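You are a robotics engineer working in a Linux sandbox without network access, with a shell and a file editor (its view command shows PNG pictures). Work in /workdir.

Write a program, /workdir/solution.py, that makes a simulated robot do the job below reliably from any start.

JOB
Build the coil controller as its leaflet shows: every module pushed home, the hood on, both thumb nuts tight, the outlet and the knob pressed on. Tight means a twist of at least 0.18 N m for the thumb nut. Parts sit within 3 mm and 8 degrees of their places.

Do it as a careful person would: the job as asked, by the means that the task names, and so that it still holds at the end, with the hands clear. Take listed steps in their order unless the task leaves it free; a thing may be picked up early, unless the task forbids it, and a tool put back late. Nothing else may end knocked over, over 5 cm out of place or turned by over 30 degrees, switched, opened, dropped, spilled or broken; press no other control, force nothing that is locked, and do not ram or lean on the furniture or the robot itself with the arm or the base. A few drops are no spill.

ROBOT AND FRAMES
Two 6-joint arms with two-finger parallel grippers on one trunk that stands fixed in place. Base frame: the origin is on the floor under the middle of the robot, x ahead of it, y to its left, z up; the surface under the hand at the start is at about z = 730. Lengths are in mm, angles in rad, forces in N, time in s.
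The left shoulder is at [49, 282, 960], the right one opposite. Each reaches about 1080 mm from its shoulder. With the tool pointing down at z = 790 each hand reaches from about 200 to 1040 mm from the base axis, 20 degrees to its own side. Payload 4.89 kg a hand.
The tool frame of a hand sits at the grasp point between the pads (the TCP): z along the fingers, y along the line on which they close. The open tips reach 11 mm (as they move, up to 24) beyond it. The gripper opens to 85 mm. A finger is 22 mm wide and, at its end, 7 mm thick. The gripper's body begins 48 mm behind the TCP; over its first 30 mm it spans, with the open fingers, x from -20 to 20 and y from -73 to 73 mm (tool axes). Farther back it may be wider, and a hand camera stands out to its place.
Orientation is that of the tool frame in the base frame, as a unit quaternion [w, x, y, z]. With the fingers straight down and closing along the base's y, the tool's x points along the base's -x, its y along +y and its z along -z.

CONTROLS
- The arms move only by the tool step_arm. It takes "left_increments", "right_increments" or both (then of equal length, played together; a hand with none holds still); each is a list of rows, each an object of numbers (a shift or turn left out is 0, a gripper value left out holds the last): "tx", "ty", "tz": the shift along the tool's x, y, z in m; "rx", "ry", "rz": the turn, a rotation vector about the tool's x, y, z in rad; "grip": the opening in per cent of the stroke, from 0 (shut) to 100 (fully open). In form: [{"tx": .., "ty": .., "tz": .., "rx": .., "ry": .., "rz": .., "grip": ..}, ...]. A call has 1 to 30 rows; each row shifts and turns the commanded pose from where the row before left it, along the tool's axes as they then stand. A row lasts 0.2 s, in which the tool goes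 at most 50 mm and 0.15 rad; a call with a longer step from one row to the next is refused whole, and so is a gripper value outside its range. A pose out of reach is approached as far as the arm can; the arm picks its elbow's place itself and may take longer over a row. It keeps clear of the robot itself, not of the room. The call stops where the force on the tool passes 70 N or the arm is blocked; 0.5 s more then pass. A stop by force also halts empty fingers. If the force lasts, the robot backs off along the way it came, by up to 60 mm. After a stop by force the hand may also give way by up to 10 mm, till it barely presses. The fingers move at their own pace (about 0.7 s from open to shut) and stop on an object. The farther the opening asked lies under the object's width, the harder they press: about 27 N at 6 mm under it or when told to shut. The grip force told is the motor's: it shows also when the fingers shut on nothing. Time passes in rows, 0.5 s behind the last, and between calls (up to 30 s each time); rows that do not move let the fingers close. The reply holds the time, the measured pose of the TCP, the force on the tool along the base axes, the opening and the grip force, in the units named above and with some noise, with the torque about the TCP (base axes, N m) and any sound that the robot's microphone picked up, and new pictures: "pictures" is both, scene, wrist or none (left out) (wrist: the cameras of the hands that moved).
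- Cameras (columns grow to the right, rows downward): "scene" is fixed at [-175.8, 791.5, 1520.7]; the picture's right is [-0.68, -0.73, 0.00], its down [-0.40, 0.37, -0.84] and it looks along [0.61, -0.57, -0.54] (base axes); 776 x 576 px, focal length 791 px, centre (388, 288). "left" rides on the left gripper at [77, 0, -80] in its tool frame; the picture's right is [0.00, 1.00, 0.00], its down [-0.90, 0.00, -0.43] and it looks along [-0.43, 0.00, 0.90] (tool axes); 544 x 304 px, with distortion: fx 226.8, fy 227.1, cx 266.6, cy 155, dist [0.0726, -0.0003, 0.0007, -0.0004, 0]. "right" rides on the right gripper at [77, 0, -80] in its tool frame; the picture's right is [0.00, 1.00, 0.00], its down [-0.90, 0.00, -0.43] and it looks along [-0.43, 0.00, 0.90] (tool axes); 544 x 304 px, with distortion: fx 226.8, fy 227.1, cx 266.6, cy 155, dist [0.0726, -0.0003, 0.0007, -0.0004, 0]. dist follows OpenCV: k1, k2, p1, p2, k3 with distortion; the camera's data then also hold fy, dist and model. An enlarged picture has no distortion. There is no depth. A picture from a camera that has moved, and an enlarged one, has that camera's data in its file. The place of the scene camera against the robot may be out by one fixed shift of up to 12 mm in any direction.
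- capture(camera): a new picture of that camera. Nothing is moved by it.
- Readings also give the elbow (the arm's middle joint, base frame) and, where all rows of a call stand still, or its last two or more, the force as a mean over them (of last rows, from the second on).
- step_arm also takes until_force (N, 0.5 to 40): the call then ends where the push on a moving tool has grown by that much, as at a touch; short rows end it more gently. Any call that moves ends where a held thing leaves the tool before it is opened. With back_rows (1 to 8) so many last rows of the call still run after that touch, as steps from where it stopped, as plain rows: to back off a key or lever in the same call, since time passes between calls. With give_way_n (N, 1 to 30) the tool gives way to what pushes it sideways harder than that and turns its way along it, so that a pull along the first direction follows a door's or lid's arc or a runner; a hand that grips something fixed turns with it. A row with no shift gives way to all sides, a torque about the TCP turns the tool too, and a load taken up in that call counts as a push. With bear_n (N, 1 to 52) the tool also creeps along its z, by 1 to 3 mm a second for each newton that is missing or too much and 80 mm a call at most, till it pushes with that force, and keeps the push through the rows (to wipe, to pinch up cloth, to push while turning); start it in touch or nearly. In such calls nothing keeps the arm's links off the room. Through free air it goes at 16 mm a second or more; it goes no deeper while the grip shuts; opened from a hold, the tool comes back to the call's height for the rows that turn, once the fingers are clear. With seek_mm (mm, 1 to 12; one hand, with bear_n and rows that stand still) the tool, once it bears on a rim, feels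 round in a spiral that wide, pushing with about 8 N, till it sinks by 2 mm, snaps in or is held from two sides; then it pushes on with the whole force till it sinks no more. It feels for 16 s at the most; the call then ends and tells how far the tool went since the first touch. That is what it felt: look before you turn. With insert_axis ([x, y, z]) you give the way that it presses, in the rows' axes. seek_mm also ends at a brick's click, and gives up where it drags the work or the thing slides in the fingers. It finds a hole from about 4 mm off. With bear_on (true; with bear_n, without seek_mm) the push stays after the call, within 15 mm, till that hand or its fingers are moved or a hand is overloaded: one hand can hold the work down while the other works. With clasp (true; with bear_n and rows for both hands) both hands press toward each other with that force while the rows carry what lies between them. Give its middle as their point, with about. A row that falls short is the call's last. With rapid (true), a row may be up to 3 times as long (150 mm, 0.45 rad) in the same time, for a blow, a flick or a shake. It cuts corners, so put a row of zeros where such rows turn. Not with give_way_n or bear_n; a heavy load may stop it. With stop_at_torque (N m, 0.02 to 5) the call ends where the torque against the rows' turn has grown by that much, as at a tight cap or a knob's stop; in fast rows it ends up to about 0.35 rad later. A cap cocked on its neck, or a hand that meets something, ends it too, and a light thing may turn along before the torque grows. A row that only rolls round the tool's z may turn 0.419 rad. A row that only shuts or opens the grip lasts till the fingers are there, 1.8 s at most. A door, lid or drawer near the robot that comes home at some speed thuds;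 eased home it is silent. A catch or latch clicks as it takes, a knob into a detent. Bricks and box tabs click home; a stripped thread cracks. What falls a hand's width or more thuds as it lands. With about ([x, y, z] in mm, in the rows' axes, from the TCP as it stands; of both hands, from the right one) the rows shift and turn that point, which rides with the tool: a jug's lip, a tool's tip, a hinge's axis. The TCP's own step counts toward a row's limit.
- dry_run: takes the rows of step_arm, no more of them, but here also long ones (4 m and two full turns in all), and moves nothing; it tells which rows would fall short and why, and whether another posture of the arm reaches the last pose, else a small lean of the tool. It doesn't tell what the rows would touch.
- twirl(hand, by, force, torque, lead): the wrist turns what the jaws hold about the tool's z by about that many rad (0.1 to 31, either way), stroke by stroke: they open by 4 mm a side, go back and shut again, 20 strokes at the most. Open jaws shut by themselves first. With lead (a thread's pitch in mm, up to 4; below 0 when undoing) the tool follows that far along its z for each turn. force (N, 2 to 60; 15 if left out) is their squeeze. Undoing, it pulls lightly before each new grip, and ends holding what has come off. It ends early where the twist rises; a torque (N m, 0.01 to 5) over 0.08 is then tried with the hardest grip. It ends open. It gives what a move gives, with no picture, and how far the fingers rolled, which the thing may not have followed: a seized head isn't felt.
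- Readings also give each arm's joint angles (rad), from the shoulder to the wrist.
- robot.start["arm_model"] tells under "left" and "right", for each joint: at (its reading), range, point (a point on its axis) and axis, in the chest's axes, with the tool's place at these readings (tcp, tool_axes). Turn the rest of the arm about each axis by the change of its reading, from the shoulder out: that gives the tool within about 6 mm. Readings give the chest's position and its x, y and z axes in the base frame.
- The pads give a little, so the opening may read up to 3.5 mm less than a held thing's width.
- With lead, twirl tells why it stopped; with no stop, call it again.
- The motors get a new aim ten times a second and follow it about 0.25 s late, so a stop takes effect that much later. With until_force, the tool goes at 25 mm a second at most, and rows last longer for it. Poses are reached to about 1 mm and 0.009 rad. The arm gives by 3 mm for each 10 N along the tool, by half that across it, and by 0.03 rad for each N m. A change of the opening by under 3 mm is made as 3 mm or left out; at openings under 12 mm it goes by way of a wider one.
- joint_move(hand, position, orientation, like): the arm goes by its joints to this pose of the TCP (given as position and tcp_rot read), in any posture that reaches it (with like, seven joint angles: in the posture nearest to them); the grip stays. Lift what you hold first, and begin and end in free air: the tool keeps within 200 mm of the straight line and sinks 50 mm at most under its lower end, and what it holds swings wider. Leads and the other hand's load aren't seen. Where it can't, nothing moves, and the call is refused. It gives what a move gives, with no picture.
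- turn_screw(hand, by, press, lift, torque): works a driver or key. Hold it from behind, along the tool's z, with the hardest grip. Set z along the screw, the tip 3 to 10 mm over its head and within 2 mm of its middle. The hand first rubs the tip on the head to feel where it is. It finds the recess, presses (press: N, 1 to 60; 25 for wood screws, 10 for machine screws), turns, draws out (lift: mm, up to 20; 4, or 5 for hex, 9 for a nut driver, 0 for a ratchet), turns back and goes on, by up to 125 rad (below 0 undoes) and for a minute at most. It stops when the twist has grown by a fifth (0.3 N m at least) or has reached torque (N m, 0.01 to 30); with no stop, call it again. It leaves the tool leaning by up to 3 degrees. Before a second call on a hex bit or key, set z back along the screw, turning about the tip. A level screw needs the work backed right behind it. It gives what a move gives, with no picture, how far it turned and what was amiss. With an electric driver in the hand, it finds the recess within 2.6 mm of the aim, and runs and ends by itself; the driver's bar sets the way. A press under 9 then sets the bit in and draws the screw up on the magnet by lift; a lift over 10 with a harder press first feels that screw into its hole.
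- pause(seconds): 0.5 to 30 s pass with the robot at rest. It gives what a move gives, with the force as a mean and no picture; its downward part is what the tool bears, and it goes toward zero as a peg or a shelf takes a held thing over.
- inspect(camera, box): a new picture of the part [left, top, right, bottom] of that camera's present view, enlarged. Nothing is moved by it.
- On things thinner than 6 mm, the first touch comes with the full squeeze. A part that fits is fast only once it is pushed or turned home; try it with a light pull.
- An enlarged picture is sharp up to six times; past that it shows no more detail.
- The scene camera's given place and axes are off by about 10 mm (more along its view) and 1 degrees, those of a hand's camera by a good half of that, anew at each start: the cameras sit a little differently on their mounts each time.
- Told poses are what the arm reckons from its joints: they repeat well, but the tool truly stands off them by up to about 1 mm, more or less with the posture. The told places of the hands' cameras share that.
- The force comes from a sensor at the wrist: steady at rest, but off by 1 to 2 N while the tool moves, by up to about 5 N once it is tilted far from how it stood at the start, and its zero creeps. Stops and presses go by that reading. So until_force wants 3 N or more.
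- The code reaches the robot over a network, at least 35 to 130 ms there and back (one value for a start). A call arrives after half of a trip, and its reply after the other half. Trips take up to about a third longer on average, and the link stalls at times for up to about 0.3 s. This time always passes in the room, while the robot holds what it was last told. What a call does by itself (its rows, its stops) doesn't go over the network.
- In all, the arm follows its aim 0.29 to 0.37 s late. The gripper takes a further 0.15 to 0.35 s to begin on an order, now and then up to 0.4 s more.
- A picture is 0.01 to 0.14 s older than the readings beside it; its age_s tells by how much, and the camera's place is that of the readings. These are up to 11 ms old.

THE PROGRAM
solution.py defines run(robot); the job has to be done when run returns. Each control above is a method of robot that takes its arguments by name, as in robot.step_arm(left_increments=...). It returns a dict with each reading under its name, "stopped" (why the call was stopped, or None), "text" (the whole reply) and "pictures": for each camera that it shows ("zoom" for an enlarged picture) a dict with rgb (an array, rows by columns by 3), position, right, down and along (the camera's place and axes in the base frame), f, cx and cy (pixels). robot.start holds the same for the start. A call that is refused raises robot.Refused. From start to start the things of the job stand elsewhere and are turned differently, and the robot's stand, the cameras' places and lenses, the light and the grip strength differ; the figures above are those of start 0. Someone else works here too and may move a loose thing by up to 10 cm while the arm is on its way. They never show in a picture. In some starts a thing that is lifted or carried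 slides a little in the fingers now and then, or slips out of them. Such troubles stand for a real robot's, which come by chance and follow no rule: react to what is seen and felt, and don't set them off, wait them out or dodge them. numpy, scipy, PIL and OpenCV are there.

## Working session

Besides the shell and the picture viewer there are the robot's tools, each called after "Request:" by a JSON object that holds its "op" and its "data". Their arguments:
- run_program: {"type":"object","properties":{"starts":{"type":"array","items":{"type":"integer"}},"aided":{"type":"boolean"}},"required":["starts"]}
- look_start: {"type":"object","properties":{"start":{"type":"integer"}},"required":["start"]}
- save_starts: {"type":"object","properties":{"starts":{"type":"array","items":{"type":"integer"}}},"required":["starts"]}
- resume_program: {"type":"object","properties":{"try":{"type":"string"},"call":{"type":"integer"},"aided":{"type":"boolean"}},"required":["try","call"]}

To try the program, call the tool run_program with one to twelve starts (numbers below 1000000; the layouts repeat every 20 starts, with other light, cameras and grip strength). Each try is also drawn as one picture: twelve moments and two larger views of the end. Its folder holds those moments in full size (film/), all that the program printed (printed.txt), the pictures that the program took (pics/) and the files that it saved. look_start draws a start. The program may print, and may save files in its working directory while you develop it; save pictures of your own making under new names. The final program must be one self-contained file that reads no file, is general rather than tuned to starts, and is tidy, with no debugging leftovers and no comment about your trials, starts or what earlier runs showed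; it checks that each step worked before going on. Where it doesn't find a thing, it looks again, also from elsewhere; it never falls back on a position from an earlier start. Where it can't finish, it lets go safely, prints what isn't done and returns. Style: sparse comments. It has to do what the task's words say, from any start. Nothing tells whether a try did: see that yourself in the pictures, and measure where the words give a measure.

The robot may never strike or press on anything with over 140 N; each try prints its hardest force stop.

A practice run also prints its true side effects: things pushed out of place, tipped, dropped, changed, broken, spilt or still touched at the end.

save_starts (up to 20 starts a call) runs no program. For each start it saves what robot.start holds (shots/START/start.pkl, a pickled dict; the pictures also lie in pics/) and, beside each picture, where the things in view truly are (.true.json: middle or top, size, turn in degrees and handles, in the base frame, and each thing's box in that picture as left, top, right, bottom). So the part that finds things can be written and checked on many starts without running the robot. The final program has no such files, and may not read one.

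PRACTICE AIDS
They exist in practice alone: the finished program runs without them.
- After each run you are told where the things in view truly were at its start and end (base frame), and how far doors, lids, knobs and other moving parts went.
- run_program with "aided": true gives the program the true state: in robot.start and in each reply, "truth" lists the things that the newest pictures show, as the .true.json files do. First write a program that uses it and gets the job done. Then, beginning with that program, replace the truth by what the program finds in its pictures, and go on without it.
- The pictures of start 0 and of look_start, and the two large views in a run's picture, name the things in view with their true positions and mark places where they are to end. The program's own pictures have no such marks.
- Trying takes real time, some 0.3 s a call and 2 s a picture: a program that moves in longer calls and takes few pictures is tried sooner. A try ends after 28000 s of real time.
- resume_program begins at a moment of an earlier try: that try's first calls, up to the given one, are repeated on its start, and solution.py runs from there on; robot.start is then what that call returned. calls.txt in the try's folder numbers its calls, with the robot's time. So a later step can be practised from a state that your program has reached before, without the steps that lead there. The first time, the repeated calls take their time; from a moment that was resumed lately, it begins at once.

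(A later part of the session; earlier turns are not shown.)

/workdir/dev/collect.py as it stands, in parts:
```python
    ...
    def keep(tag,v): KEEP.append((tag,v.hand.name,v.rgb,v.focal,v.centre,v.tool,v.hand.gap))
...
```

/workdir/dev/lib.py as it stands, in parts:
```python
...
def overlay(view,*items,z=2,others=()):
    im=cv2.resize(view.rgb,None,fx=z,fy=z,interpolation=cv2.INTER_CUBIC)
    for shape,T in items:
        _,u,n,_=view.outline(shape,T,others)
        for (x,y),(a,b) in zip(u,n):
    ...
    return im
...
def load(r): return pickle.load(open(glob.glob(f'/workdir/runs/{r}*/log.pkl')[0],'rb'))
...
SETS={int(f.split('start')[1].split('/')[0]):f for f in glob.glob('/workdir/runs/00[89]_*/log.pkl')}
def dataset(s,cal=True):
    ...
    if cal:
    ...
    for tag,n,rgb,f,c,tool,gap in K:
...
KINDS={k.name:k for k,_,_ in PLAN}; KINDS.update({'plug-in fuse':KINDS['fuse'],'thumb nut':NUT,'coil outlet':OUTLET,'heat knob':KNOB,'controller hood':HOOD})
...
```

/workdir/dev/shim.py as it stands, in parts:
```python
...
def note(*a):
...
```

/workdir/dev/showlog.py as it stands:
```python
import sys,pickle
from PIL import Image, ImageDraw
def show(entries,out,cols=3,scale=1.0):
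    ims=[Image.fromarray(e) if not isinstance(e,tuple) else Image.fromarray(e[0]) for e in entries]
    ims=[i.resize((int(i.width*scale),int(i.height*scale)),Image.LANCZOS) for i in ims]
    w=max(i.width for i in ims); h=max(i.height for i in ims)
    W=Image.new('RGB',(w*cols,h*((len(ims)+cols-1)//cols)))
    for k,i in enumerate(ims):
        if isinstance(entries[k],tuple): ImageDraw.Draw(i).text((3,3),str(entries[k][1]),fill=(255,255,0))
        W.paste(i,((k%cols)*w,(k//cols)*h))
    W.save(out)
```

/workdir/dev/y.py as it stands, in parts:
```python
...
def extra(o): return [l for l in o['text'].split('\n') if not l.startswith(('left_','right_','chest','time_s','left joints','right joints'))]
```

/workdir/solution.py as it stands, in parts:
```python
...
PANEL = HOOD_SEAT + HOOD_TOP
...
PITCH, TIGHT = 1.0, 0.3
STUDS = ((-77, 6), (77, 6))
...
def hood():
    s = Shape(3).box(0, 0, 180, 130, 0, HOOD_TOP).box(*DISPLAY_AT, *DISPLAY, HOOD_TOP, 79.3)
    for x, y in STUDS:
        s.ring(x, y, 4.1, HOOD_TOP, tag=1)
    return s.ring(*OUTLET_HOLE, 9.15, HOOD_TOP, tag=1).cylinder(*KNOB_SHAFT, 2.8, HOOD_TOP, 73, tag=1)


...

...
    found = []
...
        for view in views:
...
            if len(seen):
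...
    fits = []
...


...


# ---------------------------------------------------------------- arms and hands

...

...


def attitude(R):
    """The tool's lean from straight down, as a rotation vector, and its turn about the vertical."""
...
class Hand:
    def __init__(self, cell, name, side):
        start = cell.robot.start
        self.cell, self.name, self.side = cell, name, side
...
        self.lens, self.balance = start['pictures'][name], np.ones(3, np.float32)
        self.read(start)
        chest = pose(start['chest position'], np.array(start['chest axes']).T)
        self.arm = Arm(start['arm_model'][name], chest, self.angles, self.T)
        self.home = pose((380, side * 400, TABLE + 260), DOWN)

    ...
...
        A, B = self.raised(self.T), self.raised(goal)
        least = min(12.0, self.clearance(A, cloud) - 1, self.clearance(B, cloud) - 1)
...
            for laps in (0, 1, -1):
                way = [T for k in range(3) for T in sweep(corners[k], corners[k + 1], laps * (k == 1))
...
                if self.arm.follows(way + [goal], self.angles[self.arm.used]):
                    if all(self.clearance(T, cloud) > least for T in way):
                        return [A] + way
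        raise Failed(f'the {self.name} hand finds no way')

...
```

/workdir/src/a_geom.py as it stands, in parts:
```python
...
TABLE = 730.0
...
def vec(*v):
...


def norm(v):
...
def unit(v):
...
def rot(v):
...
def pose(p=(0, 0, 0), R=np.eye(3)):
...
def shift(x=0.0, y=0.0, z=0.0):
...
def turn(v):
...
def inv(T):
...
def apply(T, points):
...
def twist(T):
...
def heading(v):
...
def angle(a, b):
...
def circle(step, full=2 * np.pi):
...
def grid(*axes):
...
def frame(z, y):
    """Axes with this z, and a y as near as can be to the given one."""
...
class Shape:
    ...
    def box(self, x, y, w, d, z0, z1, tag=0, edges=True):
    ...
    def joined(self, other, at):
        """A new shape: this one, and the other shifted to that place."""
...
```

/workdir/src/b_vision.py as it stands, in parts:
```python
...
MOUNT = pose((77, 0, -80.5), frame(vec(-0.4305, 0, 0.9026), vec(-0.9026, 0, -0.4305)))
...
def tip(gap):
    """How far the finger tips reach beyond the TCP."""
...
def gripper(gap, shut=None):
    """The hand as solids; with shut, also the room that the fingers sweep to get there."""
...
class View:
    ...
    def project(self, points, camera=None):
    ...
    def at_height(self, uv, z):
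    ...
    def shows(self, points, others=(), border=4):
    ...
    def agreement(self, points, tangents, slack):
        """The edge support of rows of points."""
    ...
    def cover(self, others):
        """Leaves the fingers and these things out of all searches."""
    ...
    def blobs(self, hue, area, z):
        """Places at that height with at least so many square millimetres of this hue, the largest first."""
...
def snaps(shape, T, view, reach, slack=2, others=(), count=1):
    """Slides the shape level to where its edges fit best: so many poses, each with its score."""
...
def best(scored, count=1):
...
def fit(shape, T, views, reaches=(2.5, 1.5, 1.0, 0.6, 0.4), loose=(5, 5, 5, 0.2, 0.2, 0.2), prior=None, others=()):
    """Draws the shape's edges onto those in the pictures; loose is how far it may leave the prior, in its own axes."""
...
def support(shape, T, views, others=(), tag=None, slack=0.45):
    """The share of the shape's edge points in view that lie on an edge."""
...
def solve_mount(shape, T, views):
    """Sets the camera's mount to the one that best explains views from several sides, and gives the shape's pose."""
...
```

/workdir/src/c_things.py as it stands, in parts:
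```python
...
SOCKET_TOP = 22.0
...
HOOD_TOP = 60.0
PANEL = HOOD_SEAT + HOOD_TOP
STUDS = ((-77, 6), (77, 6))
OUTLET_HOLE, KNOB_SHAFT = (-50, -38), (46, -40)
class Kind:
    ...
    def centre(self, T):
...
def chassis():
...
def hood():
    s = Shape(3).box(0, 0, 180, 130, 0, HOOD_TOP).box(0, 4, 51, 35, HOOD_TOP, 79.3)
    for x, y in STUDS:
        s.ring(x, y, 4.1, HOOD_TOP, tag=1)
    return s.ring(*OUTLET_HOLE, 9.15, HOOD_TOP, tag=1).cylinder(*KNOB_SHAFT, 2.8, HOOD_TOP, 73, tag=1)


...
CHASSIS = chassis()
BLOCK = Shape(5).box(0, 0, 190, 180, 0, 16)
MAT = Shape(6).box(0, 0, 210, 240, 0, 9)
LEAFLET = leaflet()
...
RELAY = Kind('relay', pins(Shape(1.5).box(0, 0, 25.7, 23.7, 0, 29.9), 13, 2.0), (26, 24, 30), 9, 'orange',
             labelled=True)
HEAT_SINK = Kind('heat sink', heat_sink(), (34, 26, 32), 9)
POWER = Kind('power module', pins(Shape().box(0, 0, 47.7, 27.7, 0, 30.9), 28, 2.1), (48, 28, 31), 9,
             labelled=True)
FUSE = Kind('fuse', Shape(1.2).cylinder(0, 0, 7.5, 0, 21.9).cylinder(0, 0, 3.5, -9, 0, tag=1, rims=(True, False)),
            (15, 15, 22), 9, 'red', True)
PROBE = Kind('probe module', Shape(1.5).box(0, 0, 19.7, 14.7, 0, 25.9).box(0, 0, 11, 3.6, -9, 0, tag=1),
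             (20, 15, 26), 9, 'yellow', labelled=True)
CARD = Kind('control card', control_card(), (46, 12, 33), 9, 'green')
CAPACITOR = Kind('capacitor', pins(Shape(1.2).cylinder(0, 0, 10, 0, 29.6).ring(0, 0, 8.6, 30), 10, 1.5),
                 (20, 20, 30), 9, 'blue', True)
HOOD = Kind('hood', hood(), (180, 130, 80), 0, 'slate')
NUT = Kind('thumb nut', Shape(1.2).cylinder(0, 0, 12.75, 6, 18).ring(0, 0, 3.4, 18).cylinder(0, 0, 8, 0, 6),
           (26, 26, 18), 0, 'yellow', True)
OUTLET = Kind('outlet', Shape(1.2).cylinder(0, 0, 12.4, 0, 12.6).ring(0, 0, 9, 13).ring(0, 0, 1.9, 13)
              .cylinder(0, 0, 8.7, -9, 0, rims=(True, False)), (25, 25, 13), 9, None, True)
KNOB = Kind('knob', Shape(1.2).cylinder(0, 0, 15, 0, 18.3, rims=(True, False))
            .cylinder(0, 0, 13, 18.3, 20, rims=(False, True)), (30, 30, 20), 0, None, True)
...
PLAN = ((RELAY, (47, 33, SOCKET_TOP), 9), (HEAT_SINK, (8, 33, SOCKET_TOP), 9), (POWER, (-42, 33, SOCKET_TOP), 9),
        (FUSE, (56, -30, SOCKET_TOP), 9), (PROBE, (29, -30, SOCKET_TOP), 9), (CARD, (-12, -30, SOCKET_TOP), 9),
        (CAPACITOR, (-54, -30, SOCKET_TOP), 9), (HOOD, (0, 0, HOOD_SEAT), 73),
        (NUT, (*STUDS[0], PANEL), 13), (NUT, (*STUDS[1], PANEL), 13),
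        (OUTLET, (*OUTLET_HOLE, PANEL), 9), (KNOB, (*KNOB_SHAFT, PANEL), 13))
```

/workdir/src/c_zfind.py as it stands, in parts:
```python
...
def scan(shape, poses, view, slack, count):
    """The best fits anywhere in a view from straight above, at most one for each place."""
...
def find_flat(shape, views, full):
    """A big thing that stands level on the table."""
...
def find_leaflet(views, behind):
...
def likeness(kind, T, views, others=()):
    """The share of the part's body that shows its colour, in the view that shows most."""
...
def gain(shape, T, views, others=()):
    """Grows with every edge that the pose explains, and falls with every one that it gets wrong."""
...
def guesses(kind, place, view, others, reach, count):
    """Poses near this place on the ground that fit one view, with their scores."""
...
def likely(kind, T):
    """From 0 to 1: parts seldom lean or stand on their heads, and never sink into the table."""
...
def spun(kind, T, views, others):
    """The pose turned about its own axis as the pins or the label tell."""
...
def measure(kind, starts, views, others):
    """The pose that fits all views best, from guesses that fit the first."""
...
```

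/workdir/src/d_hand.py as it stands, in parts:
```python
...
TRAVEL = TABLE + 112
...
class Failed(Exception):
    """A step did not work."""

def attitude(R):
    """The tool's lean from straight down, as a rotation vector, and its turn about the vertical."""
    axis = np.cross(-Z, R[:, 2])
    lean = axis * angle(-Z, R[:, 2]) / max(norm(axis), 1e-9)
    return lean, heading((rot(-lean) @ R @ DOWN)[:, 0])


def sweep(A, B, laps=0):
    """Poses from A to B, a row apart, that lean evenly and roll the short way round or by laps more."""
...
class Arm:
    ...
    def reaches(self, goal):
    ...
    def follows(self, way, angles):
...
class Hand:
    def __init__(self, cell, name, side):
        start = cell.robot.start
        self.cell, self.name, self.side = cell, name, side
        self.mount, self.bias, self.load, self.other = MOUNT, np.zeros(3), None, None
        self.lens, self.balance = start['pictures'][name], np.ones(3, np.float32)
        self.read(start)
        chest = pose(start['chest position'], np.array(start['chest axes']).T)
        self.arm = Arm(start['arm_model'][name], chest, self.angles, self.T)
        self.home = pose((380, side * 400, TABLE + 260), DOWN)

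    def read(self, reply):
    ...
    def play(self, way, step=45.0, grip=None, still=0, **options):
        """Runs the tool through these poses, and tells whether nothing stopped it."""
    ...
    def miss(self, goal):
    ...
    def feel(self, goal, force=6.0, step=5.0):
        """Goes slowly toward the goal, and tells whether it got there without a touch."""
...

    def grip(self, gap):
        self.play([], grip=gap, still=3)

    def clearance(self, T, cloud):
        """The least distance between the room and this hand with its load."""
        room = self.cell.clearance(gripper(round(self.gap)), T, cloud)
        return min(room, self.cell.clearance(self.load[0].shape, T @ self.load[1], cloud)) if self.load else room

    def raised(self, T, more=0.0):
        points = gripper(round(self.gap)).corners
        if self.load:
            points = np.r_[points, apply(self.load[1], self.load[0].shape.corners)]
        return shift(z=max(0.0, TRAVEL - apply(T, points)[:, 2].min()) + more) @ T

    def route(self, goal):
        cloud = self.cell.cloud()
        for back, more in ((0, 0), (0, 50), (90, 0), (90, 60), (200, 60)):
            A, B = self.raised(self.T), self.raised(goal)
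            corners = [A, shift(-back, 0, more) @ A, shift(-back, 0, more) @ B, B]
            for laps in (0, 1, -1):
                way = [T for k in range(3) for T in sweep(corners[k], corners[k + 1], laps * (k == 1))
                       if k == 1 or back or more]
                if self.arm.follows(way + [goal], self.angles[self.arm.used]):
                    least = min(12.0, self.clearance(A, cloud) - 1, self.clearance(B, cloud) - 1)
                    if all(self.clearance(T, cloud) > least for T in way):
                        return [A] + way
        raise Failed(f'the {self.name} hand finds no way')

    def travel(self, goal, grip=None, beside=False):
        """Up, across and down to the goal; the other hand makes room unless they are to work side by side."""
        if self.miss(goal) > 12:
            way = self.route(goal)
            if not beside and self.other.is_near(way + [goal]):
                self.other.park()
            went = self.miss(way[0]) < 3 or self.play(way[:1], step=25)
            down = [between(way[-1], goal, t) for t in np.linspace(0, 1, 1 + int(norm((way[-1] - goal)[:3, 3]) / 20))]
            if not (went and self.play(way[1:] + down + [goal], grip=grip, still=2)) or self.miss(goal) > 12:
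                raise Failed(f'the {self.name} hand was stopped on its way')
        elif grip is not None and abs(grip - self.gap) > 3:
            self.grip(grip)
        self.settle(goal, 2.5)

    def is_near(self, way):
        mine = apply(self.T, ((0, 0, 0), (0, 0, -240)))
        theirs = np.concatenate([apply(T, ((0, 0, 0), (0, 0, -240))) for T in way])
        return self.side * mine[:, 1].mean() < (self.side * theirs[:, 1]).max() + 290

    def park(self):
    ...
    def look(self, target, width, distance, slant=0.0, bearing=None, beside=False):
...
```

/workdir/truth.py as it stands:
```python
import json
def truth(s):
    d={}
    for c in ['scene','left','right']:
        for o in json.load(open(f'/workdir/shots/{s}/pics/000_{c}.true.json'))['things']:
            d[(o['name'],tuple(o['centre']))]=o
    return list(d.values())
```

```bash
cd /workdir && python3 - <<'E'
p='src/c_zfind.py'; s=open(p).read()
s+='''

def remeasure(kind, T, tool, views, others):
    """The pose of a held part that may have slid or swung between the pads since it was at T."""
    pad = tool @ shift(z=15)
    slides = grid(np.arange(-9, 9.1, 1.5), [0], np.arange(-9, 16.6, 1.5))
    moved = slides @ tool[:3, :3].T
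    found = []
    for a in np.linspace(-1, 1, 11) * (0.2 if kind is HOOD else 0.55):
        P, scores = pad @ turn(a * Y) @ inv(pad) @ T, -0.003 * np.linalg.norm(slides, axis=1)
        for view in views:
            points, tangents, _ = kind.shape.edges(apply(inv(P), view.eye))
            seen = np.flatnonzero(view.shows(apply(P, points), others))[::2]
            if len(seen):
                scores += view.agreement(apply(P, points[seen]) + moved[:, None], tangents[seen] @ P[:3, :3].T, 3)
        found += [(scores[k], shift(*moved[k]) @ P) for k in np.argsort(-scores)[:2]]
    fits = []
    for P in [T] + [P for _, P in best(found, 5)]:
        P = fit(kind.shape, P, views, (2, 1.5, 1), (3, 3, 3, 0.1, 0.1, 0.1), others=others)
        P = fit(kind.shape, spun(kind, P, views, others), views, (0.7, 0.5, 0.4), (3, 3, 3, 0.1, 0.1, 0.1), others=others)
        fits.append((gain(kind.shape, P, views, others), P))
    return best(fits)[0][1]


def is_there(kind, T, views, others):
    return (min(support(kind.shape, T, [view], others) for view in views) > (0.42 if kind.hue else 0.58)
            and likeness(kind, T, views, others) > (0.12 if kind is CARD else 0.45) and likely(kind, T) > 0.45)
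'''
open(p,'w').write(s)

p='src/d_hand.py'; s=open(p).read()
s=s.replace("self.mount, self.bias, self.load, self.other = MOUNT, np.zeros(3), None, None","self.mount, self.bias, self.other = MOUNT, np.zeros(3), None\n        self.load, self.held, self.width = None, None, 0.0")
a=s.index('    def grip(self'); b=s.index('    def is_near')
s=s[:a]+'''    def grip(self, gap):
        self.play([], grip=gap, still=3)

    def take(self, part, T, grasp):
        """Shuts on the part, which is at T."""
        self.grip(0)
        if not grasp.least < self.gap < grasp.width + 3:
            self.let_go(grasp.opening)
            raise Failed(f'the {self.name} hand missed the {part.kind.name}')
        self.load, self.held, self.width = part, inv(self.T) @ T, self.gap

    def let_go(self, opening=None):
        self.load = None
        self.grip(opening or self.gap + 8)
        self.play([self.T @ shift(z=-45)], step=15)

    @property
    def solid(self):
        return gripper(round(self.gap))

    def points(self, which):
        """The corners or the surface of the hand and its load, in the tool's axes."""
        points = getattr(self.solid, which)
        return np.r_[points, apply(self.held, getattr(self.load.kind.shape, which))] if self.load else points

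    def clearance(self, T, cloud):
        """The least distance between the room and this hand with its load."""
        room = self.cell.clearance(self.solid, T, cloud)
        return min(room, self.cell.clearance(self.load.kind.shape, T @ self.held, cloud)) if self.load else room

    def obstacles(self, beside):
        cloud = self.cell.cloud()
        return np.r_[cloud, apply(self.other.T, self.other.points('surface')[::3])] if beside else cloud

    def raised(self, T):
        return shift(z=max(0.0, TRAVEL - apply(T, self.points('corners'))[:, 2].min())) @ T

    def route(self, goal, beside):
        cloud = self.obstacles(beside)
        A, B = self.raised(self.T), self.raised(goal)
        least = min(12.0, self.clearance(A, cloud) - 1, self.clearance(B, cloud) - 1)
        for back, out, up in ((0, 0, 0), (0, 0, 50), (90, 0, 0), (0, 110, 0), (90, 110, 60), (200, 0, 60)):
            aside = shift(-back, self.side * out, up)
            corners = [A, aside @ A, aside @ B, B]
            for laps in (0, 1, -1):
                way = [T for k in range(3) for T in sweep(corners[k], corners[k + 1], laps * (k == 1))
                       if k == 1 or back or out or up]
                if self.arm.follows(way + [goal], self.angles[self.arm.used]):
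                    if all(self.clearance(T, cloud) > least for T in way):
                        return [A] + way
        raise Failed(f'the {self.name} hand finds no way')

    def travel(self, goal, grip=None, beside=False):
        """Up, across and gently down to the goal; the other hand makes room unless they are to work side by side."""
        if not beside and self.other.is_near([self.T, goal]):
            self.other.park()
        if self.miss(goal) > 30:
            way = self.route(goal, beside)
            if not ((self.miss(way[0]) < 3 or self.play(way[:1], step=25)) and self.play(way[1:], grip=grip, still=1)):
                raise Failed(f'the {self.name} hand was stopped on its way')
            if self.miss(way[-1]) > 12:
                raise Failed(f'the {self.name} hand fell short')
        elif grip is not None and abs(grip - self.gap) > 3:
            self.grip(grip)
        if self.miss(goal) > 3 and not self.feel(goal, 10, 10):
            self.play([shift(z=20) @ self.T], step=10)
            raise Failed(f'the {self.name} hand met something')

'''+s[b:]
s=s.replace('''        cloud = self.cell.cloud()
        for more, by in''','''        cloud = self.obstacles(beside)
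        for more, by in''')
open(p,'w').write(s)
E
cat > src/e_cell.py <<'E'
# ---------------------------------------------------------------- the work place

class Part:
    """A loose part: T is its pose while that is known, place is where to look for it first."""

    def __init__(self, kind, seat, lead):
        self.kind, self.seat, self.lead = kind, seat, lead
        self.T, self.place, self.fitted = None, None, False


class Cell:
    """The robot and what is known of the things round it."""

    def __init__(self, robot):
        self.robot = robot
        self.left, self.right = self.hands = Hand(self, 'left', 1), Hand(self, 'right', -1)
        self.left.other, self.right.other = self.right, self.left
        self.parts = [Part(*step) for step in PLAN]
        self.assembly, self.chassis, self.leaflet, self.trays = CHASSIS, None, None, {}
        self.heard = ''

    def call(self, control, **arguments):
        try:
            reply = getattr(self.robot, control)(**arguments)
        except self.robot.Refused as error:
            raise Failed(f'{control} was refused: {error}')
        self.heard += reply['text']
        for hand in self.hands:
            hand.read(reply)
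        for hand in self.hands:
            if hand.load and (hand.gap < hand.width / 2 or 'left the' in (reply.get('stopped') or '') and hand.gap < hand.width - 2):
                part, hand.load = hand.load, None
                part.place = part.kind.centre(hand.T @ hand.held)
                raise Failed(f'the {part.kind.name} slipped out of the {hand.name} hand')
        return reply

    def solids(self, without=None):
        found = [] if self.chassis is None else [(self.assembly, self.chassis)]
        found += [(part.kind.shape, part.T) for part in self.parts if part.T is not None and part is not without]
        return found + list(self.trays.items())

    def near(self, place, without=None):
        """The things that may hide a part of something at this place."""
        return [(shape, T) for shape, T in self.solids(without) if shape.distance(apply(inv(T), place[None]))[0] < 70]

    def cloud(self, without=None):
        return np.concatenate([np.zeros((0, 3))] + [apply(T, shape.surface) for shape, T in self.solids(without)])

    def ground(self, place, without):
        """The point under this place on which a thing would rest."""
        cloud = self.cloud(without)
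        return vec(*place[:2], max([TABLE, *cloud[np.linalg.norm((cloud - place)[:, :2], axis=1) < 4, 2]]))

    def clearance(self, shape, T, cloud, table=TABLE):
        """The least distance of a shape from the table, the leaflet and these points."""
        corners = apply(T, shape.corners)
        least = corners[:, 2].min() - table
        if self.leaflet is not None:
            least = min(least, LEAFLET.distance(apply(inv(self.leaflet), corners)).min())
        near = cloud[((cloud > corners.min(0) - 25) & (cloud < corners.max(0) + 25)).all(1)]
        return min(least, shape.distance(apply(inv(T), near)).min()) if len(near) else least

    def hand_for(self, place):
        return self.left if place[1] > self.chassis[1, 3] - 20 else self.right

    def seat(self, part):
        return self.chassis @ shift(*part.seat)
E
cat > src/f_search.py <<'E'
# ---------------------------------------------------------------- looking for things

def overview(hand, place):
    view = hand.look(place, 2000, 500)
    pixels = view.smooth.reshape(-1, 3)
    light = pixels.mean(1)
    low, high = np.percentile(light, (50, 95))
    table = (light > low) & (light < high)
    hand.balance = (1 / np.median(pixels[table] / light[table, None], 0)).astype(np.float32)
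    return view


def spot(shape, views):
    """Rough poses of the chassis in views from high above, the likeliest first."""
    found = []
    for view in views:
        start = shift(*view.at_height(view.size / 2, TABLE))
        rough = best([x for a in circle(0.07) for x in snaps(shape, start @ turn(a * Z), view, 2000, 1)], 12)
        found += best([x for _, T in rough for x in snaps(shape, T, view, 16, 1)])
    return [T for _, T in best(found, 2)]


def calibrate(hand, T):
    """Looks at the chassis from all round to learn how the camera sits; gives the chassis, if it is one."""
    place, side = T[:3, 3] + 20 * Z, hand.side * np.pi / 2
    views = [hand.look(place, 260, distance, slant, bearing)
             for distance, slant, bearing in ((250, 0, -side), (250, 0.7, np.pi), (290, 0.35, side), (250, 0.2, np.pi))]
    T = solve_mount(CHASSIS, T, views)
    note('calibrated', hand.name, T, support(CHASSIS, T, views))  #dbg
    if support(CHASSIS, T, views) > 0.7:
        return T
    hand.mount = MOUNT
    return None


def get_bearings(cell):
    """Finds the chassis and the leaflet, and brings both hands to agree on where the chassis is."""
    for x, y in ((640, 170), (640, 60), (540, 260), (720, 120)):
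        views = [overview(hand, vec(x, hand.side * y, TABLE)) for hand in cell.hands]
        for T in spot(CHASSIS, views):
            cell.leaflet = find_leaflet(views, T[:3, 3])[1]
            first = calibrate(cell.left, T)
            second = None if first is None else calibrate(cell.right, first)
            if second is not None and norm((first - second)[:3, 3]) < 8:
                cell.chassis = pose((*(first + second)[:2, 3] / 2, TABLE), rot(heading((first + second)[:, 0]) * Z))
                for hand, seen in zip(cell.hands, (first, second)):
                    hand.bias = (cell.chassis - seen)[:3, 3]
                    hand.T = shift(*hand.bias) @ hand.T
                cell.leaflet = find_leaflet(views, cell.chassis[:3, 3])[1]
                return views
    raise Failed('the chassis is not to be seen')


def anchor(cell, views, others=()):
    """Measures the chassis anew and shifts each view to agree with it; tells whether it is still there."""
    T = fit(cell.assembly, cell.chassis, views, (4, 2.5, 1.5, 1), (5, 5, 0.01, 1e-4, 1e-4, 0.03), others=others)
    poses = [fit(cell.assembly, T, [view], (2, 1, 0.6, 0.4), (1, 1, 1, 2e-3, 2e-3, 4e-3), others=others) for view in views]
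    scores = [support(cell.assembly, P, [view], others) for P, view in zip(poses, views)]
    note('anchor', twist(inv(cell.chassis) @ T), [(P - T)[:3, 3] for P in poses], np.array(scores))  #dbg
    if max(scores) < 0.45:
        return False
    cell.chassis = T
    for view, P, score in zip(views, poses, scores):
        if score > 0.35:
            view.tool = shift(*-view.hand.bias) @ T @ inv(P) @ view.placed
    return True


def find_chassis(cell, hand):
    """Looks for the chassis again after it has been moved."""
    for dx, dy in ((0, 0), (-60, 70), (-60, -70)):
        view = hand.look(cell.chassis[:3, 3] + (dx, dy, 0), 520, 440)
        found = [x for a in circle(0.05) for x in snaps(cell.assembly, cell.chassis @ turn(a * Z), view, 200, 2)]
        T = fit(cell.assembly, best(found)[0][1], [view], (6, 4, 2.5, 1.5, 1), (9, 9, 0.01, 1e-4, 1e-4, 0.1))
        note('chassis again', T, support(cell.assembly, T, [view]))  #dbg
        if support(cell.assembly, T, [view]) > 0.45:
            cell.chassis = T
            return
    raise Failed('the chassis is not to be seen')


def tile(cell, place):
    return cell.hand_for(place).look(vec(*place[:2], TABLE + 10), 400, 420)


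def sightings(cell, part, views, everywhere):
    """Places that look like this part, the likeliest first."""
    kind, found = part.kind, []
    known = [(LEAFLET, cell.leaflet)] + [(p.kind.shape, p.T) for p in cell.parts if p.T is not None]
    if everywhere:
        known += [(p.kind.shape, cell.seat(p)) for p in cell.parts if p.fitted and p.kind is not HOOD]
    else:
        known += [(cell.assembly, cell.chassis)]
    for view in views:
        view.cover(known)
        if kind.hue and kind is not HOOD:
            seeds = view.blobs(kind.hue, 25, TABLE + 20)[:4]
        else:
            rests = [P for P in kind.rests(1) if everywhere or P[2, 2] > -0.5]
            seeds = [kind.centre(T) for _, T in scan(kind.shape, rests, view, 1 if kind is HOOD else 2, 3)]
        for seed in seeds:
            place = cell.ground(view.at_height(view.project(seed), cell.ground(seed, part)[2] + kind.height / 2), part)
            others = cell.near(place, part)
            for _, T in guesses(kind, place, view, others, 18, 3):
                T = fit(kind.shape, T, [view], (2, 1.5, 1), (3, 3, 3, 0.1, 0.1, 0.1), others=others)
                edges, colour = support(kind.shape, T, [view], others), likeness(kind, T, [view], others)
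                if colour > 0.12 and edges > (0.2 if kind.hue else 0.45):
                    whole = view.shows(apply(T, kind.shape.corners)).mean()
                    found.append(((edges + colour) * likely(kind, T) * whole, kind.centre(T)))
    places = []
    for _, place in best(found, 60):
        if all(norm((place - other)[:2]) > 20 for other in places):
            places.append(place)
    note('sightings', kind.name, [p.round() for p in places[:4]])  #dbg
    return places[:4]


def examine(cell, part, place):
    """Measures the part from close by, and tells whether it is there."""
    kind, hand = part.kind, cell.hand_for(place)
    width, distance = (330, 300) if kind is HOOD else (140, 250)
    place = cell.ground(place, part)
    others = cell.near(place, part)
    views = [hand.look(place + kind.height / 2 * Z, width, distance)]
    starts = guesses(kind, place, views[0], others, 24, 8)
    if starts[0][0] < 0.3 or max(likeness(kind, T, views, others) for _, T in starts) < 0.1:
        note('not there', kind.name, place, starts[0][0])  #dbg
        return False
    views.append(hand.look(kind.centre(starts[0][1]), 0.87 * width, distance - 45, 0.5, np.pi))
    T = measure(kind, starts, views, others)
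    keep(f'examine {kind.name}', views, kind.shape, T, others)  #dbg
    note('examine', kind.name, T, np.array([support(kind.shape, T, [v], others) for v in views]), likeness(kind, T, views, others), likely(kind, T))  #dbg
    taken = [cell.seat(p) if p.fitted else p.T for p in cell.parts if p is not part and p.kind is not HOOD]
    if not is_there(kind, T, views, others) or any(P is not None and norm((P - T)[:3, 3]) < 10 for P in taken):
        return False
    if kind.is_round and T[2, 2] > 0.95:
        # Pins that stand hidden in the block lie along its length.
        along = cell.trays.get(BLOCK, cell.chassis)[:3, 0]
        along = along * np.sign(along @ cell.chassis[:3, 0] + 1e-6)
        T = T @ turn(heading(T[:3, :3].T @ along) * Z)
    part.T, part.place = T, kind.centre(T)
    return True


def search(cell, part, views, everywhere):
    for place in sightings(cell, part, views, everywhere):
        try:
            if examine(cell, part, place):
                return True
        except Failed:
            note('examine failed', _tb.format_exc()[-200:])  #dbg
            continue
    return False


def take_stock(cell, overviews):
    """Finds the block, the mat and every loose part that is in plain view."""
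    tiles = {hand: [tile(cell, cell.chassis[:3, 3] + (x, hand.side * y, 0))
                    for x, y in ((-90, 110), (-90, 240), (-90, 370), (120, 370), (120, 240), (120, 110))]
             for hand in cell.hands}
    for view in overviews:
        view.cover([(LEAFLET, cell.leaflet), (CHASSIS, cell.chassis)])
    for shape in (BLOCK, MAT):
        score, T = find_flat(shape, overviews, np.pi)
        T = fit(shape, T, tiles[cell.hand_for(T[:3, 3])], (4, 2.5, 1.5, 1), (9, 9, 0.1, 1e-3, 1e-3, 0.1))
        note('tray', score, T)  #dbg
        if score > 0.5:
            cell.trays[shape] = T
    for kind in (HOOD, RELAY, FUSE, CARD, CAPACITOR, PROBE, NUT, HEAT_SINK, POWER, KNOB, OUTLET):
        for part in cell.parts:
            if part.kind is kind:
                part.place = cell.trays.get(MAT if part.seat[2] != SOCKET_TOP else BLOCK, cell.chassis)[:3, 3]
                search(cell, part, overviews if kind is HOOD else tiles[cell.hand_for(part.place)], False)


def find(cell, part):
    """Looks where the part was last, then farther and farther afield."""
    if examine(cell, part, part.place):
        return
    places = np.r_[[part.place], part.place + grid(np.arange(-480, 481, 240), np.arange(-780, 781, 130), [0])]
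    places = places[(np.abs(places[:, 0] - 630) < 330) & (np.abs(places[:, 1]) < 600)]
    for k in np.argsort(np.linalg.norm((places - part.place) * (0.7, 1, 0), axis=1))[1:]:
        try:
            view = overview(cell.hand_for(places[k]), places[k]) if part.kind is HOOD else tile(cell, places[k])
        except Failed:
            continue
        if search(cell, part, [view], True):
            return
    raise Lost(f'the {part.kind.name} is not to be seen')
E
cat > src/g_grasps.py <<'E'
# ---------------------------------------------------------------- choosing grasps

class Grasp:
    """A way to hold a part: tool is the tool's pose in the part's axes, depth how far the tips reach over it."""

    def __init__(self, width, across, along, tips, depth, spare, cost):
        self.width, self.least, self.opening, self.depth = width, width - 4.5, width + spare, depth
        self.tool = pose(tips - tip(width) * along, frame(along, across))
        self.cost = cost + 0.15 * (9 - spare)
        self.solid = gripper(round(self.opening), round(width))


def from_top(kind):
    for a, depth, spare in itertools.product(circle(np.pi / (12 if kind.is_round else 2)), (16, 12, 10), (9, 5)):
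        across = rot(a * Z) @ Y
        middle, size = (DISPLAY_AT, DISPLAY) if kind is HOOD else ((0, 0), kind.size[:2])
        width = size[0] if kind.is_round else np.abs(across[:2]) @ size
        if depth <= kind.height - 3:
            cost = 0.12 * (16 - depth) + 0.6 * abs(across[0]) + 0.02 * (across[1] < 0)
            yield Grasp(width, across, -Z, vec(*middle, kind.height - depth), depth, spare, cost)


def from_side(kind, T):
    """Grasps that leave the top free for the other hand, also from the underside of an upturned part."""
    down = -T[2, :3]
    level = heading(down) + np.pi / 2
    turns = (0, np.pi / 2) if not kind.is_round else circle(0.4, np.pi) if down[2] > 0.8 else level + vec(0, -0.3, 0.3)
    for a in turns:
        across = rot(a * Z) @ X
        inward = np.cross(across, Z)
        inward = inward * np.sign(inward @ down + 1e-6)
        width, thick = (kind.size[0] if kind.is_round else np.abs(v) @ kind.size for v in (across, inward))
        heights = {kind.height / 2, max(kind.height - 25, -1)}
        for pitch, beyond, z, sign, spare in itertools.product((0, -0.35, 0.35, 0.97, 1.57), (10, 8, 5.5, 4, 2.5),
                                                               heights, (1, -1), (9, 5)):
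            along = np.cos(pitch) * inward + np.sin(pitch) * Z
            cost = 0.2 * (10 - beyond) + 0.02 * (kind.height / 2 - z) + 0.5 * (sign * np.cross(across, along)[2] > 0)
            yield Grasp(width, sign * across, along, z * Z + beyond * along, thick / 2 + beyond, spare,
                        cost + 2 * (abs(pitch) == 0.35))


def by_ends(kind, T):
    """Grasps that only serve to take a lying part out of a tight spot."""
    down = -T[2, :3] * (1, 1, 0) + 1e-6
    along = unit(down if kind.is_round else down * (np.abs(down) == np.abs(down).max()))
    for beyond, aside, sign, spare in itertools.product((8, 5.5, 4, 2.5), (0, -3, 3, -6, 6, -8, 8), (1, -1), (9, 5)):
        tips = (kind.height - kind.below) / 2 * Z + beyond * along + aside * np.cross(Z, along)
        grasp = Grasp(kind.height + kind.below, sign * Z, along, tips, 12 + beyond, spare,
                      0.2 * (10 - beyond) + 0.15 * abs(aside))
        grasp.least -= kind.below
        yield grasp


def tight(room):
    return np.inf if room < 0.8 else max(0.0, 3.0 - room) * 1.5


def cheapest(options, extra):
    """The option with the least sum of its own cost and an extra one that is dear to work out."""
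    choice = np.inf, None
    for cost, option in sorted(options, key=lambda item: item[0]):
        if cost >= choice[0]:
            break
        choice = min(choice, (cost + extra(option), option), key=lambda item: item[0])
    return choice


def best_seat(cell, part, hand, tool, width):
    """Of the turns in which the part fits, the one that leaves most room for a hand that holds it so: cost and pose."""
    kind, cloud = part.kind, apply(cell.chassis, cell.assembly.surface)
    turns = [0] if kind.labelled or kind is HOOD else vec(0, np.pi)
    if kind.is_round and kind is not CAPACITOR:
        turns = turns - heading(tool[:, 0])

    def cramped(P):
        return tight(cell.clearance(gripper(round(width + 7), round(width)), cell.seat(part) @ P @ tool, cloud))
    poses = [turn(a * Z) for a in turns]
    return cheapest([(0.3 * (hand.side * (cell.chassis @ P @ tool)[1, 0] < 0), P) for P in poses], cramped)


def top_grasps(cell, part, hand):
    """The grasps with which this hand can fit the part, with their costs."""
    seats = {}
    for grasp in from_top(part.kind):
        key = (grasp.tool.round(2).tobytes() if part.kind is CAPACITOR or not part.kind.is_round else grasp.depth)
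        if key not in seats:
            seats[key] = best_seat(cell, part, hand, grasp.tool, grasp.width)[0]
        if np.isfinite(seats[key]):
            yield grasp.cost + seats[key], grasp


def partner(options, solid, tool):
    """The best of these grasps beside a hand that already holds the part with that tool pose."""
    points = apply(tool, solid.surface)
    points = points[np.linalg.norm(points, axis=1) < 150]
    return cheapest(options, lambda grasp: tight(grasp.solid.distance(apply(inv(grasp.tool), points)).min()))


def choose_grasp(cell, part):
    """The hand, its grasp, and what follows: 'fit' at once, 'pass' to the other hand, or 'move' to a free place."""
    kind, T = part.kind, part.T
    cloud = cell.cloud(part)
    cloud = cloud[np.linalg.norm(cloud - T[:3, 3], axis=1) < 260]
    first = cell.hand_for(T[:3, 3])

    def trouble(option):
        hand, grasp, then = option
        tool = T @ grasp.tool
        cost = 0.0
        for back in (0, 12, 30):
            cost = max(cost, tight(cell.clearance(grasp.solid, tool @ shift(z=-back), cloud, TABLE - 1.2)))
            if cost == np.inf:
                return cost
        if not (hand.arm.reaches(tool) and hand.arm.reaches(shift(z=110) @ tool)):
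            return np.inf
        return cost + (partner(tops[hand.other], grasp.solid, grasp.tool)[0] if then == 'pass' else 0)

    tops = {hand: list(top_grasps(cell, part, hand)) for hand in cell.hands}
    for hand in (first, first.other):
        options = [(cost, grasp, 'fit') for cost, grasp in tops[hand]]
        if kind is not HOOD:
            sides = list(from_side(kind, T))
            options += [(grasp.cost + 3, grasp, 'pass') for grasp in sides]
            options += [(grasp.cost + 9, grasp, 'move') for grasp in (*sides, *from_top(kind), *by_ends(kind, T))]
        leans = [angle(T[:3, :3] @ grasp.tool[:3, 2], -Z) for _, grasp, _ in options]
        cost, choice = cheapest([(cost + lean, (hand, grasp, then))
                                 for (cost, grasp, then), lean in zip(options, leans) if lean < 0.85], trouble)
        if choice:
            note('grasp', kind.name, hand.name, choice[2], cost, choice[1].tool, choice[1].opening)  #dbg
            return choice
    raise Failed(f'the fingers find no room at the {kind.name}')
E
python3 - <<'E'
p='/workdir/src/c_things.py'; s=open(p).read()
s=s.replace("STUDS = ((-77","DISPLAY, DISPLAY_AT = (51, 35), (0, 4)\nSTUDS = ((-77").replace(".box(0, 4, 51, 35, HOOD_TOP, 79.3)",".box(*DISPLAY_AT, *DISPLAY, HOOD_TOP, 79.3)")
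open(p,'w').write(s)
p='/workdir/src/d_hand.py'; s=open(p).read()
s=s.replace('''def attitude(R)''','''class Lost(Failed):
    """Trying again would not help."""


def attitude(R)''')
open(p,'w').write(s)
E
cat > /tmp/g.py <<'E'
import sys; sys.path.insert(0,'/workdir/dev')
from lib import *
import lib
R=pickle.load(open('/tmp/m.pkl','rb')); BIG=pickle.load(open('/tmp/big.pkl','rb'))
lib.note=lambda *a:None
for s in sorted(SETS):
    st=pickle.load(open(SETS[s],'rb'))[0]; cell=Cell(types.SimpleNamespace(start=st))
    C=pickle.load(open('/tmp/cal.pkl','rb'))[s]['left'][1].copy(); C[2,3]=730
    cell.chassis=C; cell.leaflet,B,M=BIG[s]; cell.trays={BLOCK:B,MAT:M}
    for r in R:
        if r[0]==s:
            p=[p for p in cell.parts if p.kind is KINDS[r[1]] and p.T is None][0]; p.T=r[9]
    out=[]; t0=time.time()
    for p in cell.parts:
        try:
            h,g,then=choose_grasp(cell,p); tool=p.T@g.tool
            room=cell.clearance(g.solid,tool,cell.cloud(p),0); low=apply(tool,g.solid.corners)[:,2].min()-730
            x=''
            if then=='pass':
                c,q=partner(list(top_grasps(cell,p,h.other)),g.solid,g.tool); x=f' take{q.depth} c{c:.1f} z{apply(g.tool,(0,0,tip(g.width)))[2]:.0f}'
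            if then!='fit' or room<3 or g.opening-g.width<9 or s==0: out.append(f"{p.kind.name[:5]}:{h.name[0]} {then} w{g.width:.0f}+{g.opening-g.width:.0f} d{g.depth:.0f} room{min(room,99):.1f} low{low:.1f} lean{angle(tool[:3,2],-Z):.2f}{x}")
        except Failed as e: out.append(str(e))
        p.T=None; cell.assembly=cell.assembly.joined(p.kind.shape,p.seat)
    print(s,round(time.time()-t0,1),' | '.join(out))
E
python3 /tmp/g.py
```

```text
0 21.7 relay:l fit w24+9 d16 room13.4 low29.4 lean0.01 | heat :l fit w26+9 d16 room16.1 low32.1 lean0.00 | power:l fit w28+9 d16 room14.2 low30.2 lean0.01 | the fingers find no room at the fuse | probe:l pass w20+9 d12 room11.0 low2.4 lean0.03 take10 c0.7 z1 | contr:l pass w46+9 d8 room2.6 low18.6 lean0.00 take16 c0.0 z16 | capac:l move w20+9 d18 room4.1 low1.6 lean0.01 | hood:r fit w35+9 d16 room99.0 low72.1 lean0.00 | thumb:r fit w26+9 d12 room3.3 low4.9 lean0.04 | thumb:r fit w26+9 d10 room2.3 low11.3 lean0.03 | outle:r fit w25+9 d10 room3.0 low14.8 lean0.05 | knob:r fit w30+9 d10 room4.3 low13.3 lean0.00
1 14.1 relay:l pass w26+9 d20 room38.3 low3.1 lean0.01 take10 c0.7 z5 | heat :l pass w34+9 d23 room18.5 low2.2 lean0.00 take16 c0.0 z16 | the fingers find no room at the fuse | contr:l move w42+9 d16 room5.4 low2.7 lean0.49 | thumb:r fit w26+9 d10 room2.1 low11.2 lean0.01 | thumb:r fit w26+9 d10 room1.9 low10.9 lean0.02
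2 12.0 power:l pass w48+9 d24 room3.8 low3.1 lean0.11 take16 c0.0 z16 | fuse:l pass w15+5 d10 room1.2 low0.3 lean0.30 take10 c2.2 z-1 | capac:l pass w20+9 d16 room99.0 low2.5 lean0.05 take10 c0.7 z5 | thumb:r fit w26+9 d10 room2.1 low11.1 lean0.04 | thumb:r fit w26+9 d10 room2.6 low11.6 lean0.01 | outle:r fit w25+9 d10 room2.9 low15.6 lean0.01
3 8.0 fuse:l move w31+9 d18 room4.9 low1.7 lean0.00 | probe:l pass w20+9 d13 room48.3 low1.7 lean0.04 take10 c0.7 z1 | capac:l move w39+9 d18 room5.4 low3.1 lean0.04 | thumb:r fit w26+9 d10 room2.4 low11.3 lean0.03 | thumb:r fit w26+9 d10 room2.6 low11.6 lean0.01 | outle:r fit w25+9 d10 room2.8 low15.8 lean0.02
5 9.6 relay:l pass w26+9 d22 room6.8 low2.2 lean0.02 take10 c0.7 z5 | power:l pass w48+5 d16 room2.5 low11.2 lean0.13 take16 c0.0 z16 | capac:l pass w20+9 d16 room56.6 low3.0 lean0.02 take10 c0.7 z5 | thumb:r fit w26+9 d10 room1.0 low7.4 lean0.06 | thumb:r fit w26+9 d10 room2.6 low11.6 lean0.02 | outle:r fit w25+9 d10 room2.8 low15.4 lean0.02
6 6.4 relay:l move w39+9 d20 room5.9 low2.8 lean0.01 | fuse:l move w31+5 d18 room1.9 low0.8 lean0.03 | thumb:r fit w26+9 d10 room2.1 low11.0 lean0.02
8 7.6 heat :l move w41+9 d20 room7.2 low5.1 lean0.01 | fuse:l move w31+9 d16 room5.5 low3.0 lean0.01 | capac:l pass w20+9 d18 room6.9 low2.0 lean0.02 take10 c0.7 z5 | the fingers find no room at the thumb nut | thumb:r fit w26+9 d10 room2.6 low11.6 lean0.01 | outle:r fit w25+9 d10 room2.9 low15.7 lean0.01 | knob:r fit w30+9 d12 room2.9 low11.9 lean0.00
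9 10.7 relay:l pass w26+9 d20 room7.0 low2.4 lean0.05 take16 c1.5 z15 | probe:l pass w20+9 d12 room35.5 low1.8 lean0.07 take10 c0.7 z1 | contr:l pass w46+9 d8 room1.7 low2.2 lean0.83 take10 c0.7 z16 | capac:l pass w20+9 d18 room30.6 low1.7 lean0.01 take10 c0.7 z5 | thumb:r fit w26+9 d10 room2.5 low11.5 lean0.02 | outle:r fit w25+9 d10 room2.9 low16.2 lean0.02
12 11.1 heat :l pass w34+9 d23 room9.2 low3.0 lean0.01 take16 c0.0 z16 | fuse:l move w31+9 d14 room3.2 low2.7 lean0.03 | probe:l move w35+9 d18 room4.1 low1.7 lean0.06 | capac:l pass w20+9 d18 room12.9 low1.5 lean0.03 take10 c0.7 z5 | thumb:r fit w26+9 d10 room2.7 low11.7 lean0.03 | the fingers find no room at the thumb nut
14 16.4 relay:l pass w26+9 d20 room43.9 low3.4 lean0.04 take10 c0.7 z5 | fuse:l pass w15+9 d12 room12.2 low2.9 lean0.01 take10 c2.2 z-1 | the fingers find no room at the probe module | contr:l move w42+9 d14 room1.4 low0.8 lean0.37 | thumb:r fit w26+9 d10 room1.9 low10.9 lean0.03 | thumb:r fit w26+9 d10 room1.9 low10.9 lean0.02 | outle:r fit w25+9 d10 room2.8 low15.7 lean0.03 | knob:r fit w30+9 d12 room2.9 low11.8 lean0.02
15 9.4 the fingers find no room at the fuse | probe:l pass w20+9 d13 room99.0 low2.0 lean0.01 take10 c0.7 z1 | thumb:r fit w26+9 d10 room2.0 low11.0 lean0.02 | thumb:r fit w26+9 d10 room2.6 low11.6 lean0.01
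16 7.7 heat :l pass w34+9 d23 room11.9 low3.2 lean0.00 take16 c0.0 z16 | probe:l pass w20+9 d12 room21.6 low2.2 lean0.03 take10 c0.7 z1 | capac:l pass w20+9 d16 room33.1 low3.9 lean0.00 take10 c0.7 z5 | thumb:r fit w26+9 d10 room2.6 low11.5 lean0.01 | thumb:r fit w26+9 d10 room2.8 low11.8 lean0.01 | outle:r fit w25+9 d10 room2.9 low15.6 lean0.02
17 15.3 relay:l pass w26+9 d20 room6.4 low2.2 lean0.05 take10 c0.7 z5 | the fingers find no room at the fuse | probe:l move w35+9 d16 room3.2 low2.8 lean0.03 | the fingers find no room at the capacitor | thumb:r fit w26+9 d10 room1.9 low10.8 lean0.02 | thumb:r fit w26+9 d10 room2.6 low11.6 lean0.01
19 4.9 relay:l pass w26+5 d14 room1.2 low9.3 lean0.20 take16 c1.5 z15 | heat :l move w41+9 d20 room3.2 low5.9 lean0.00 | probe:l pass w20+9 d12 room46.9 low2.4 lean0.04 take10 c0.7 z1 | thumb:r fit w26+9 d10 room1.8 low10.8 lean0.01 | outle:r fit w25+9 d10 room2.8 low16.2 lean0.02
```

```bash
cd /workdir && cat > /tmp/v.py <<'E'
import sys; sys.path.insert(0,'/workdir/dev')
from lib import *
R=pickle.load(open('/tmp/m.pkl','rb')); BIG=pickle.load(open('/tmp/big.pkl','rb'))
ims=[]
for s,n in ((0,'plug-in fuse'),(1,'plug-in fuse'),(15,'plug-in fuse'),(17,'plug-in fuse'),(14,'probe module'),(17,'capacitor'),(8,'thumb nut'),(12,'thumb nut')):
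    D,C=dataset(s); Lf,B,M=BIG[s]
    key=min([k for k in D if k[0]==n],key=lambda k:k[1][2]); v=D[key][0]
    r=min([r for r in R if r[0]==s and r[1]==n],key=lambda r:r[9][2,3])
    ims.append((overlay(v,(KINDS[n].shape,r[9]),(BLOCK,B),(MAT,M),z=1),f'{s} {n} z={KINDS[n].centre(r[9])[2]-730:.1f} tilt {r[3]:.0f}'))
show(ims,'/tmp/a.png',2,.9)
E
python3 /tmp/v.py
```

```text
(no output)
```

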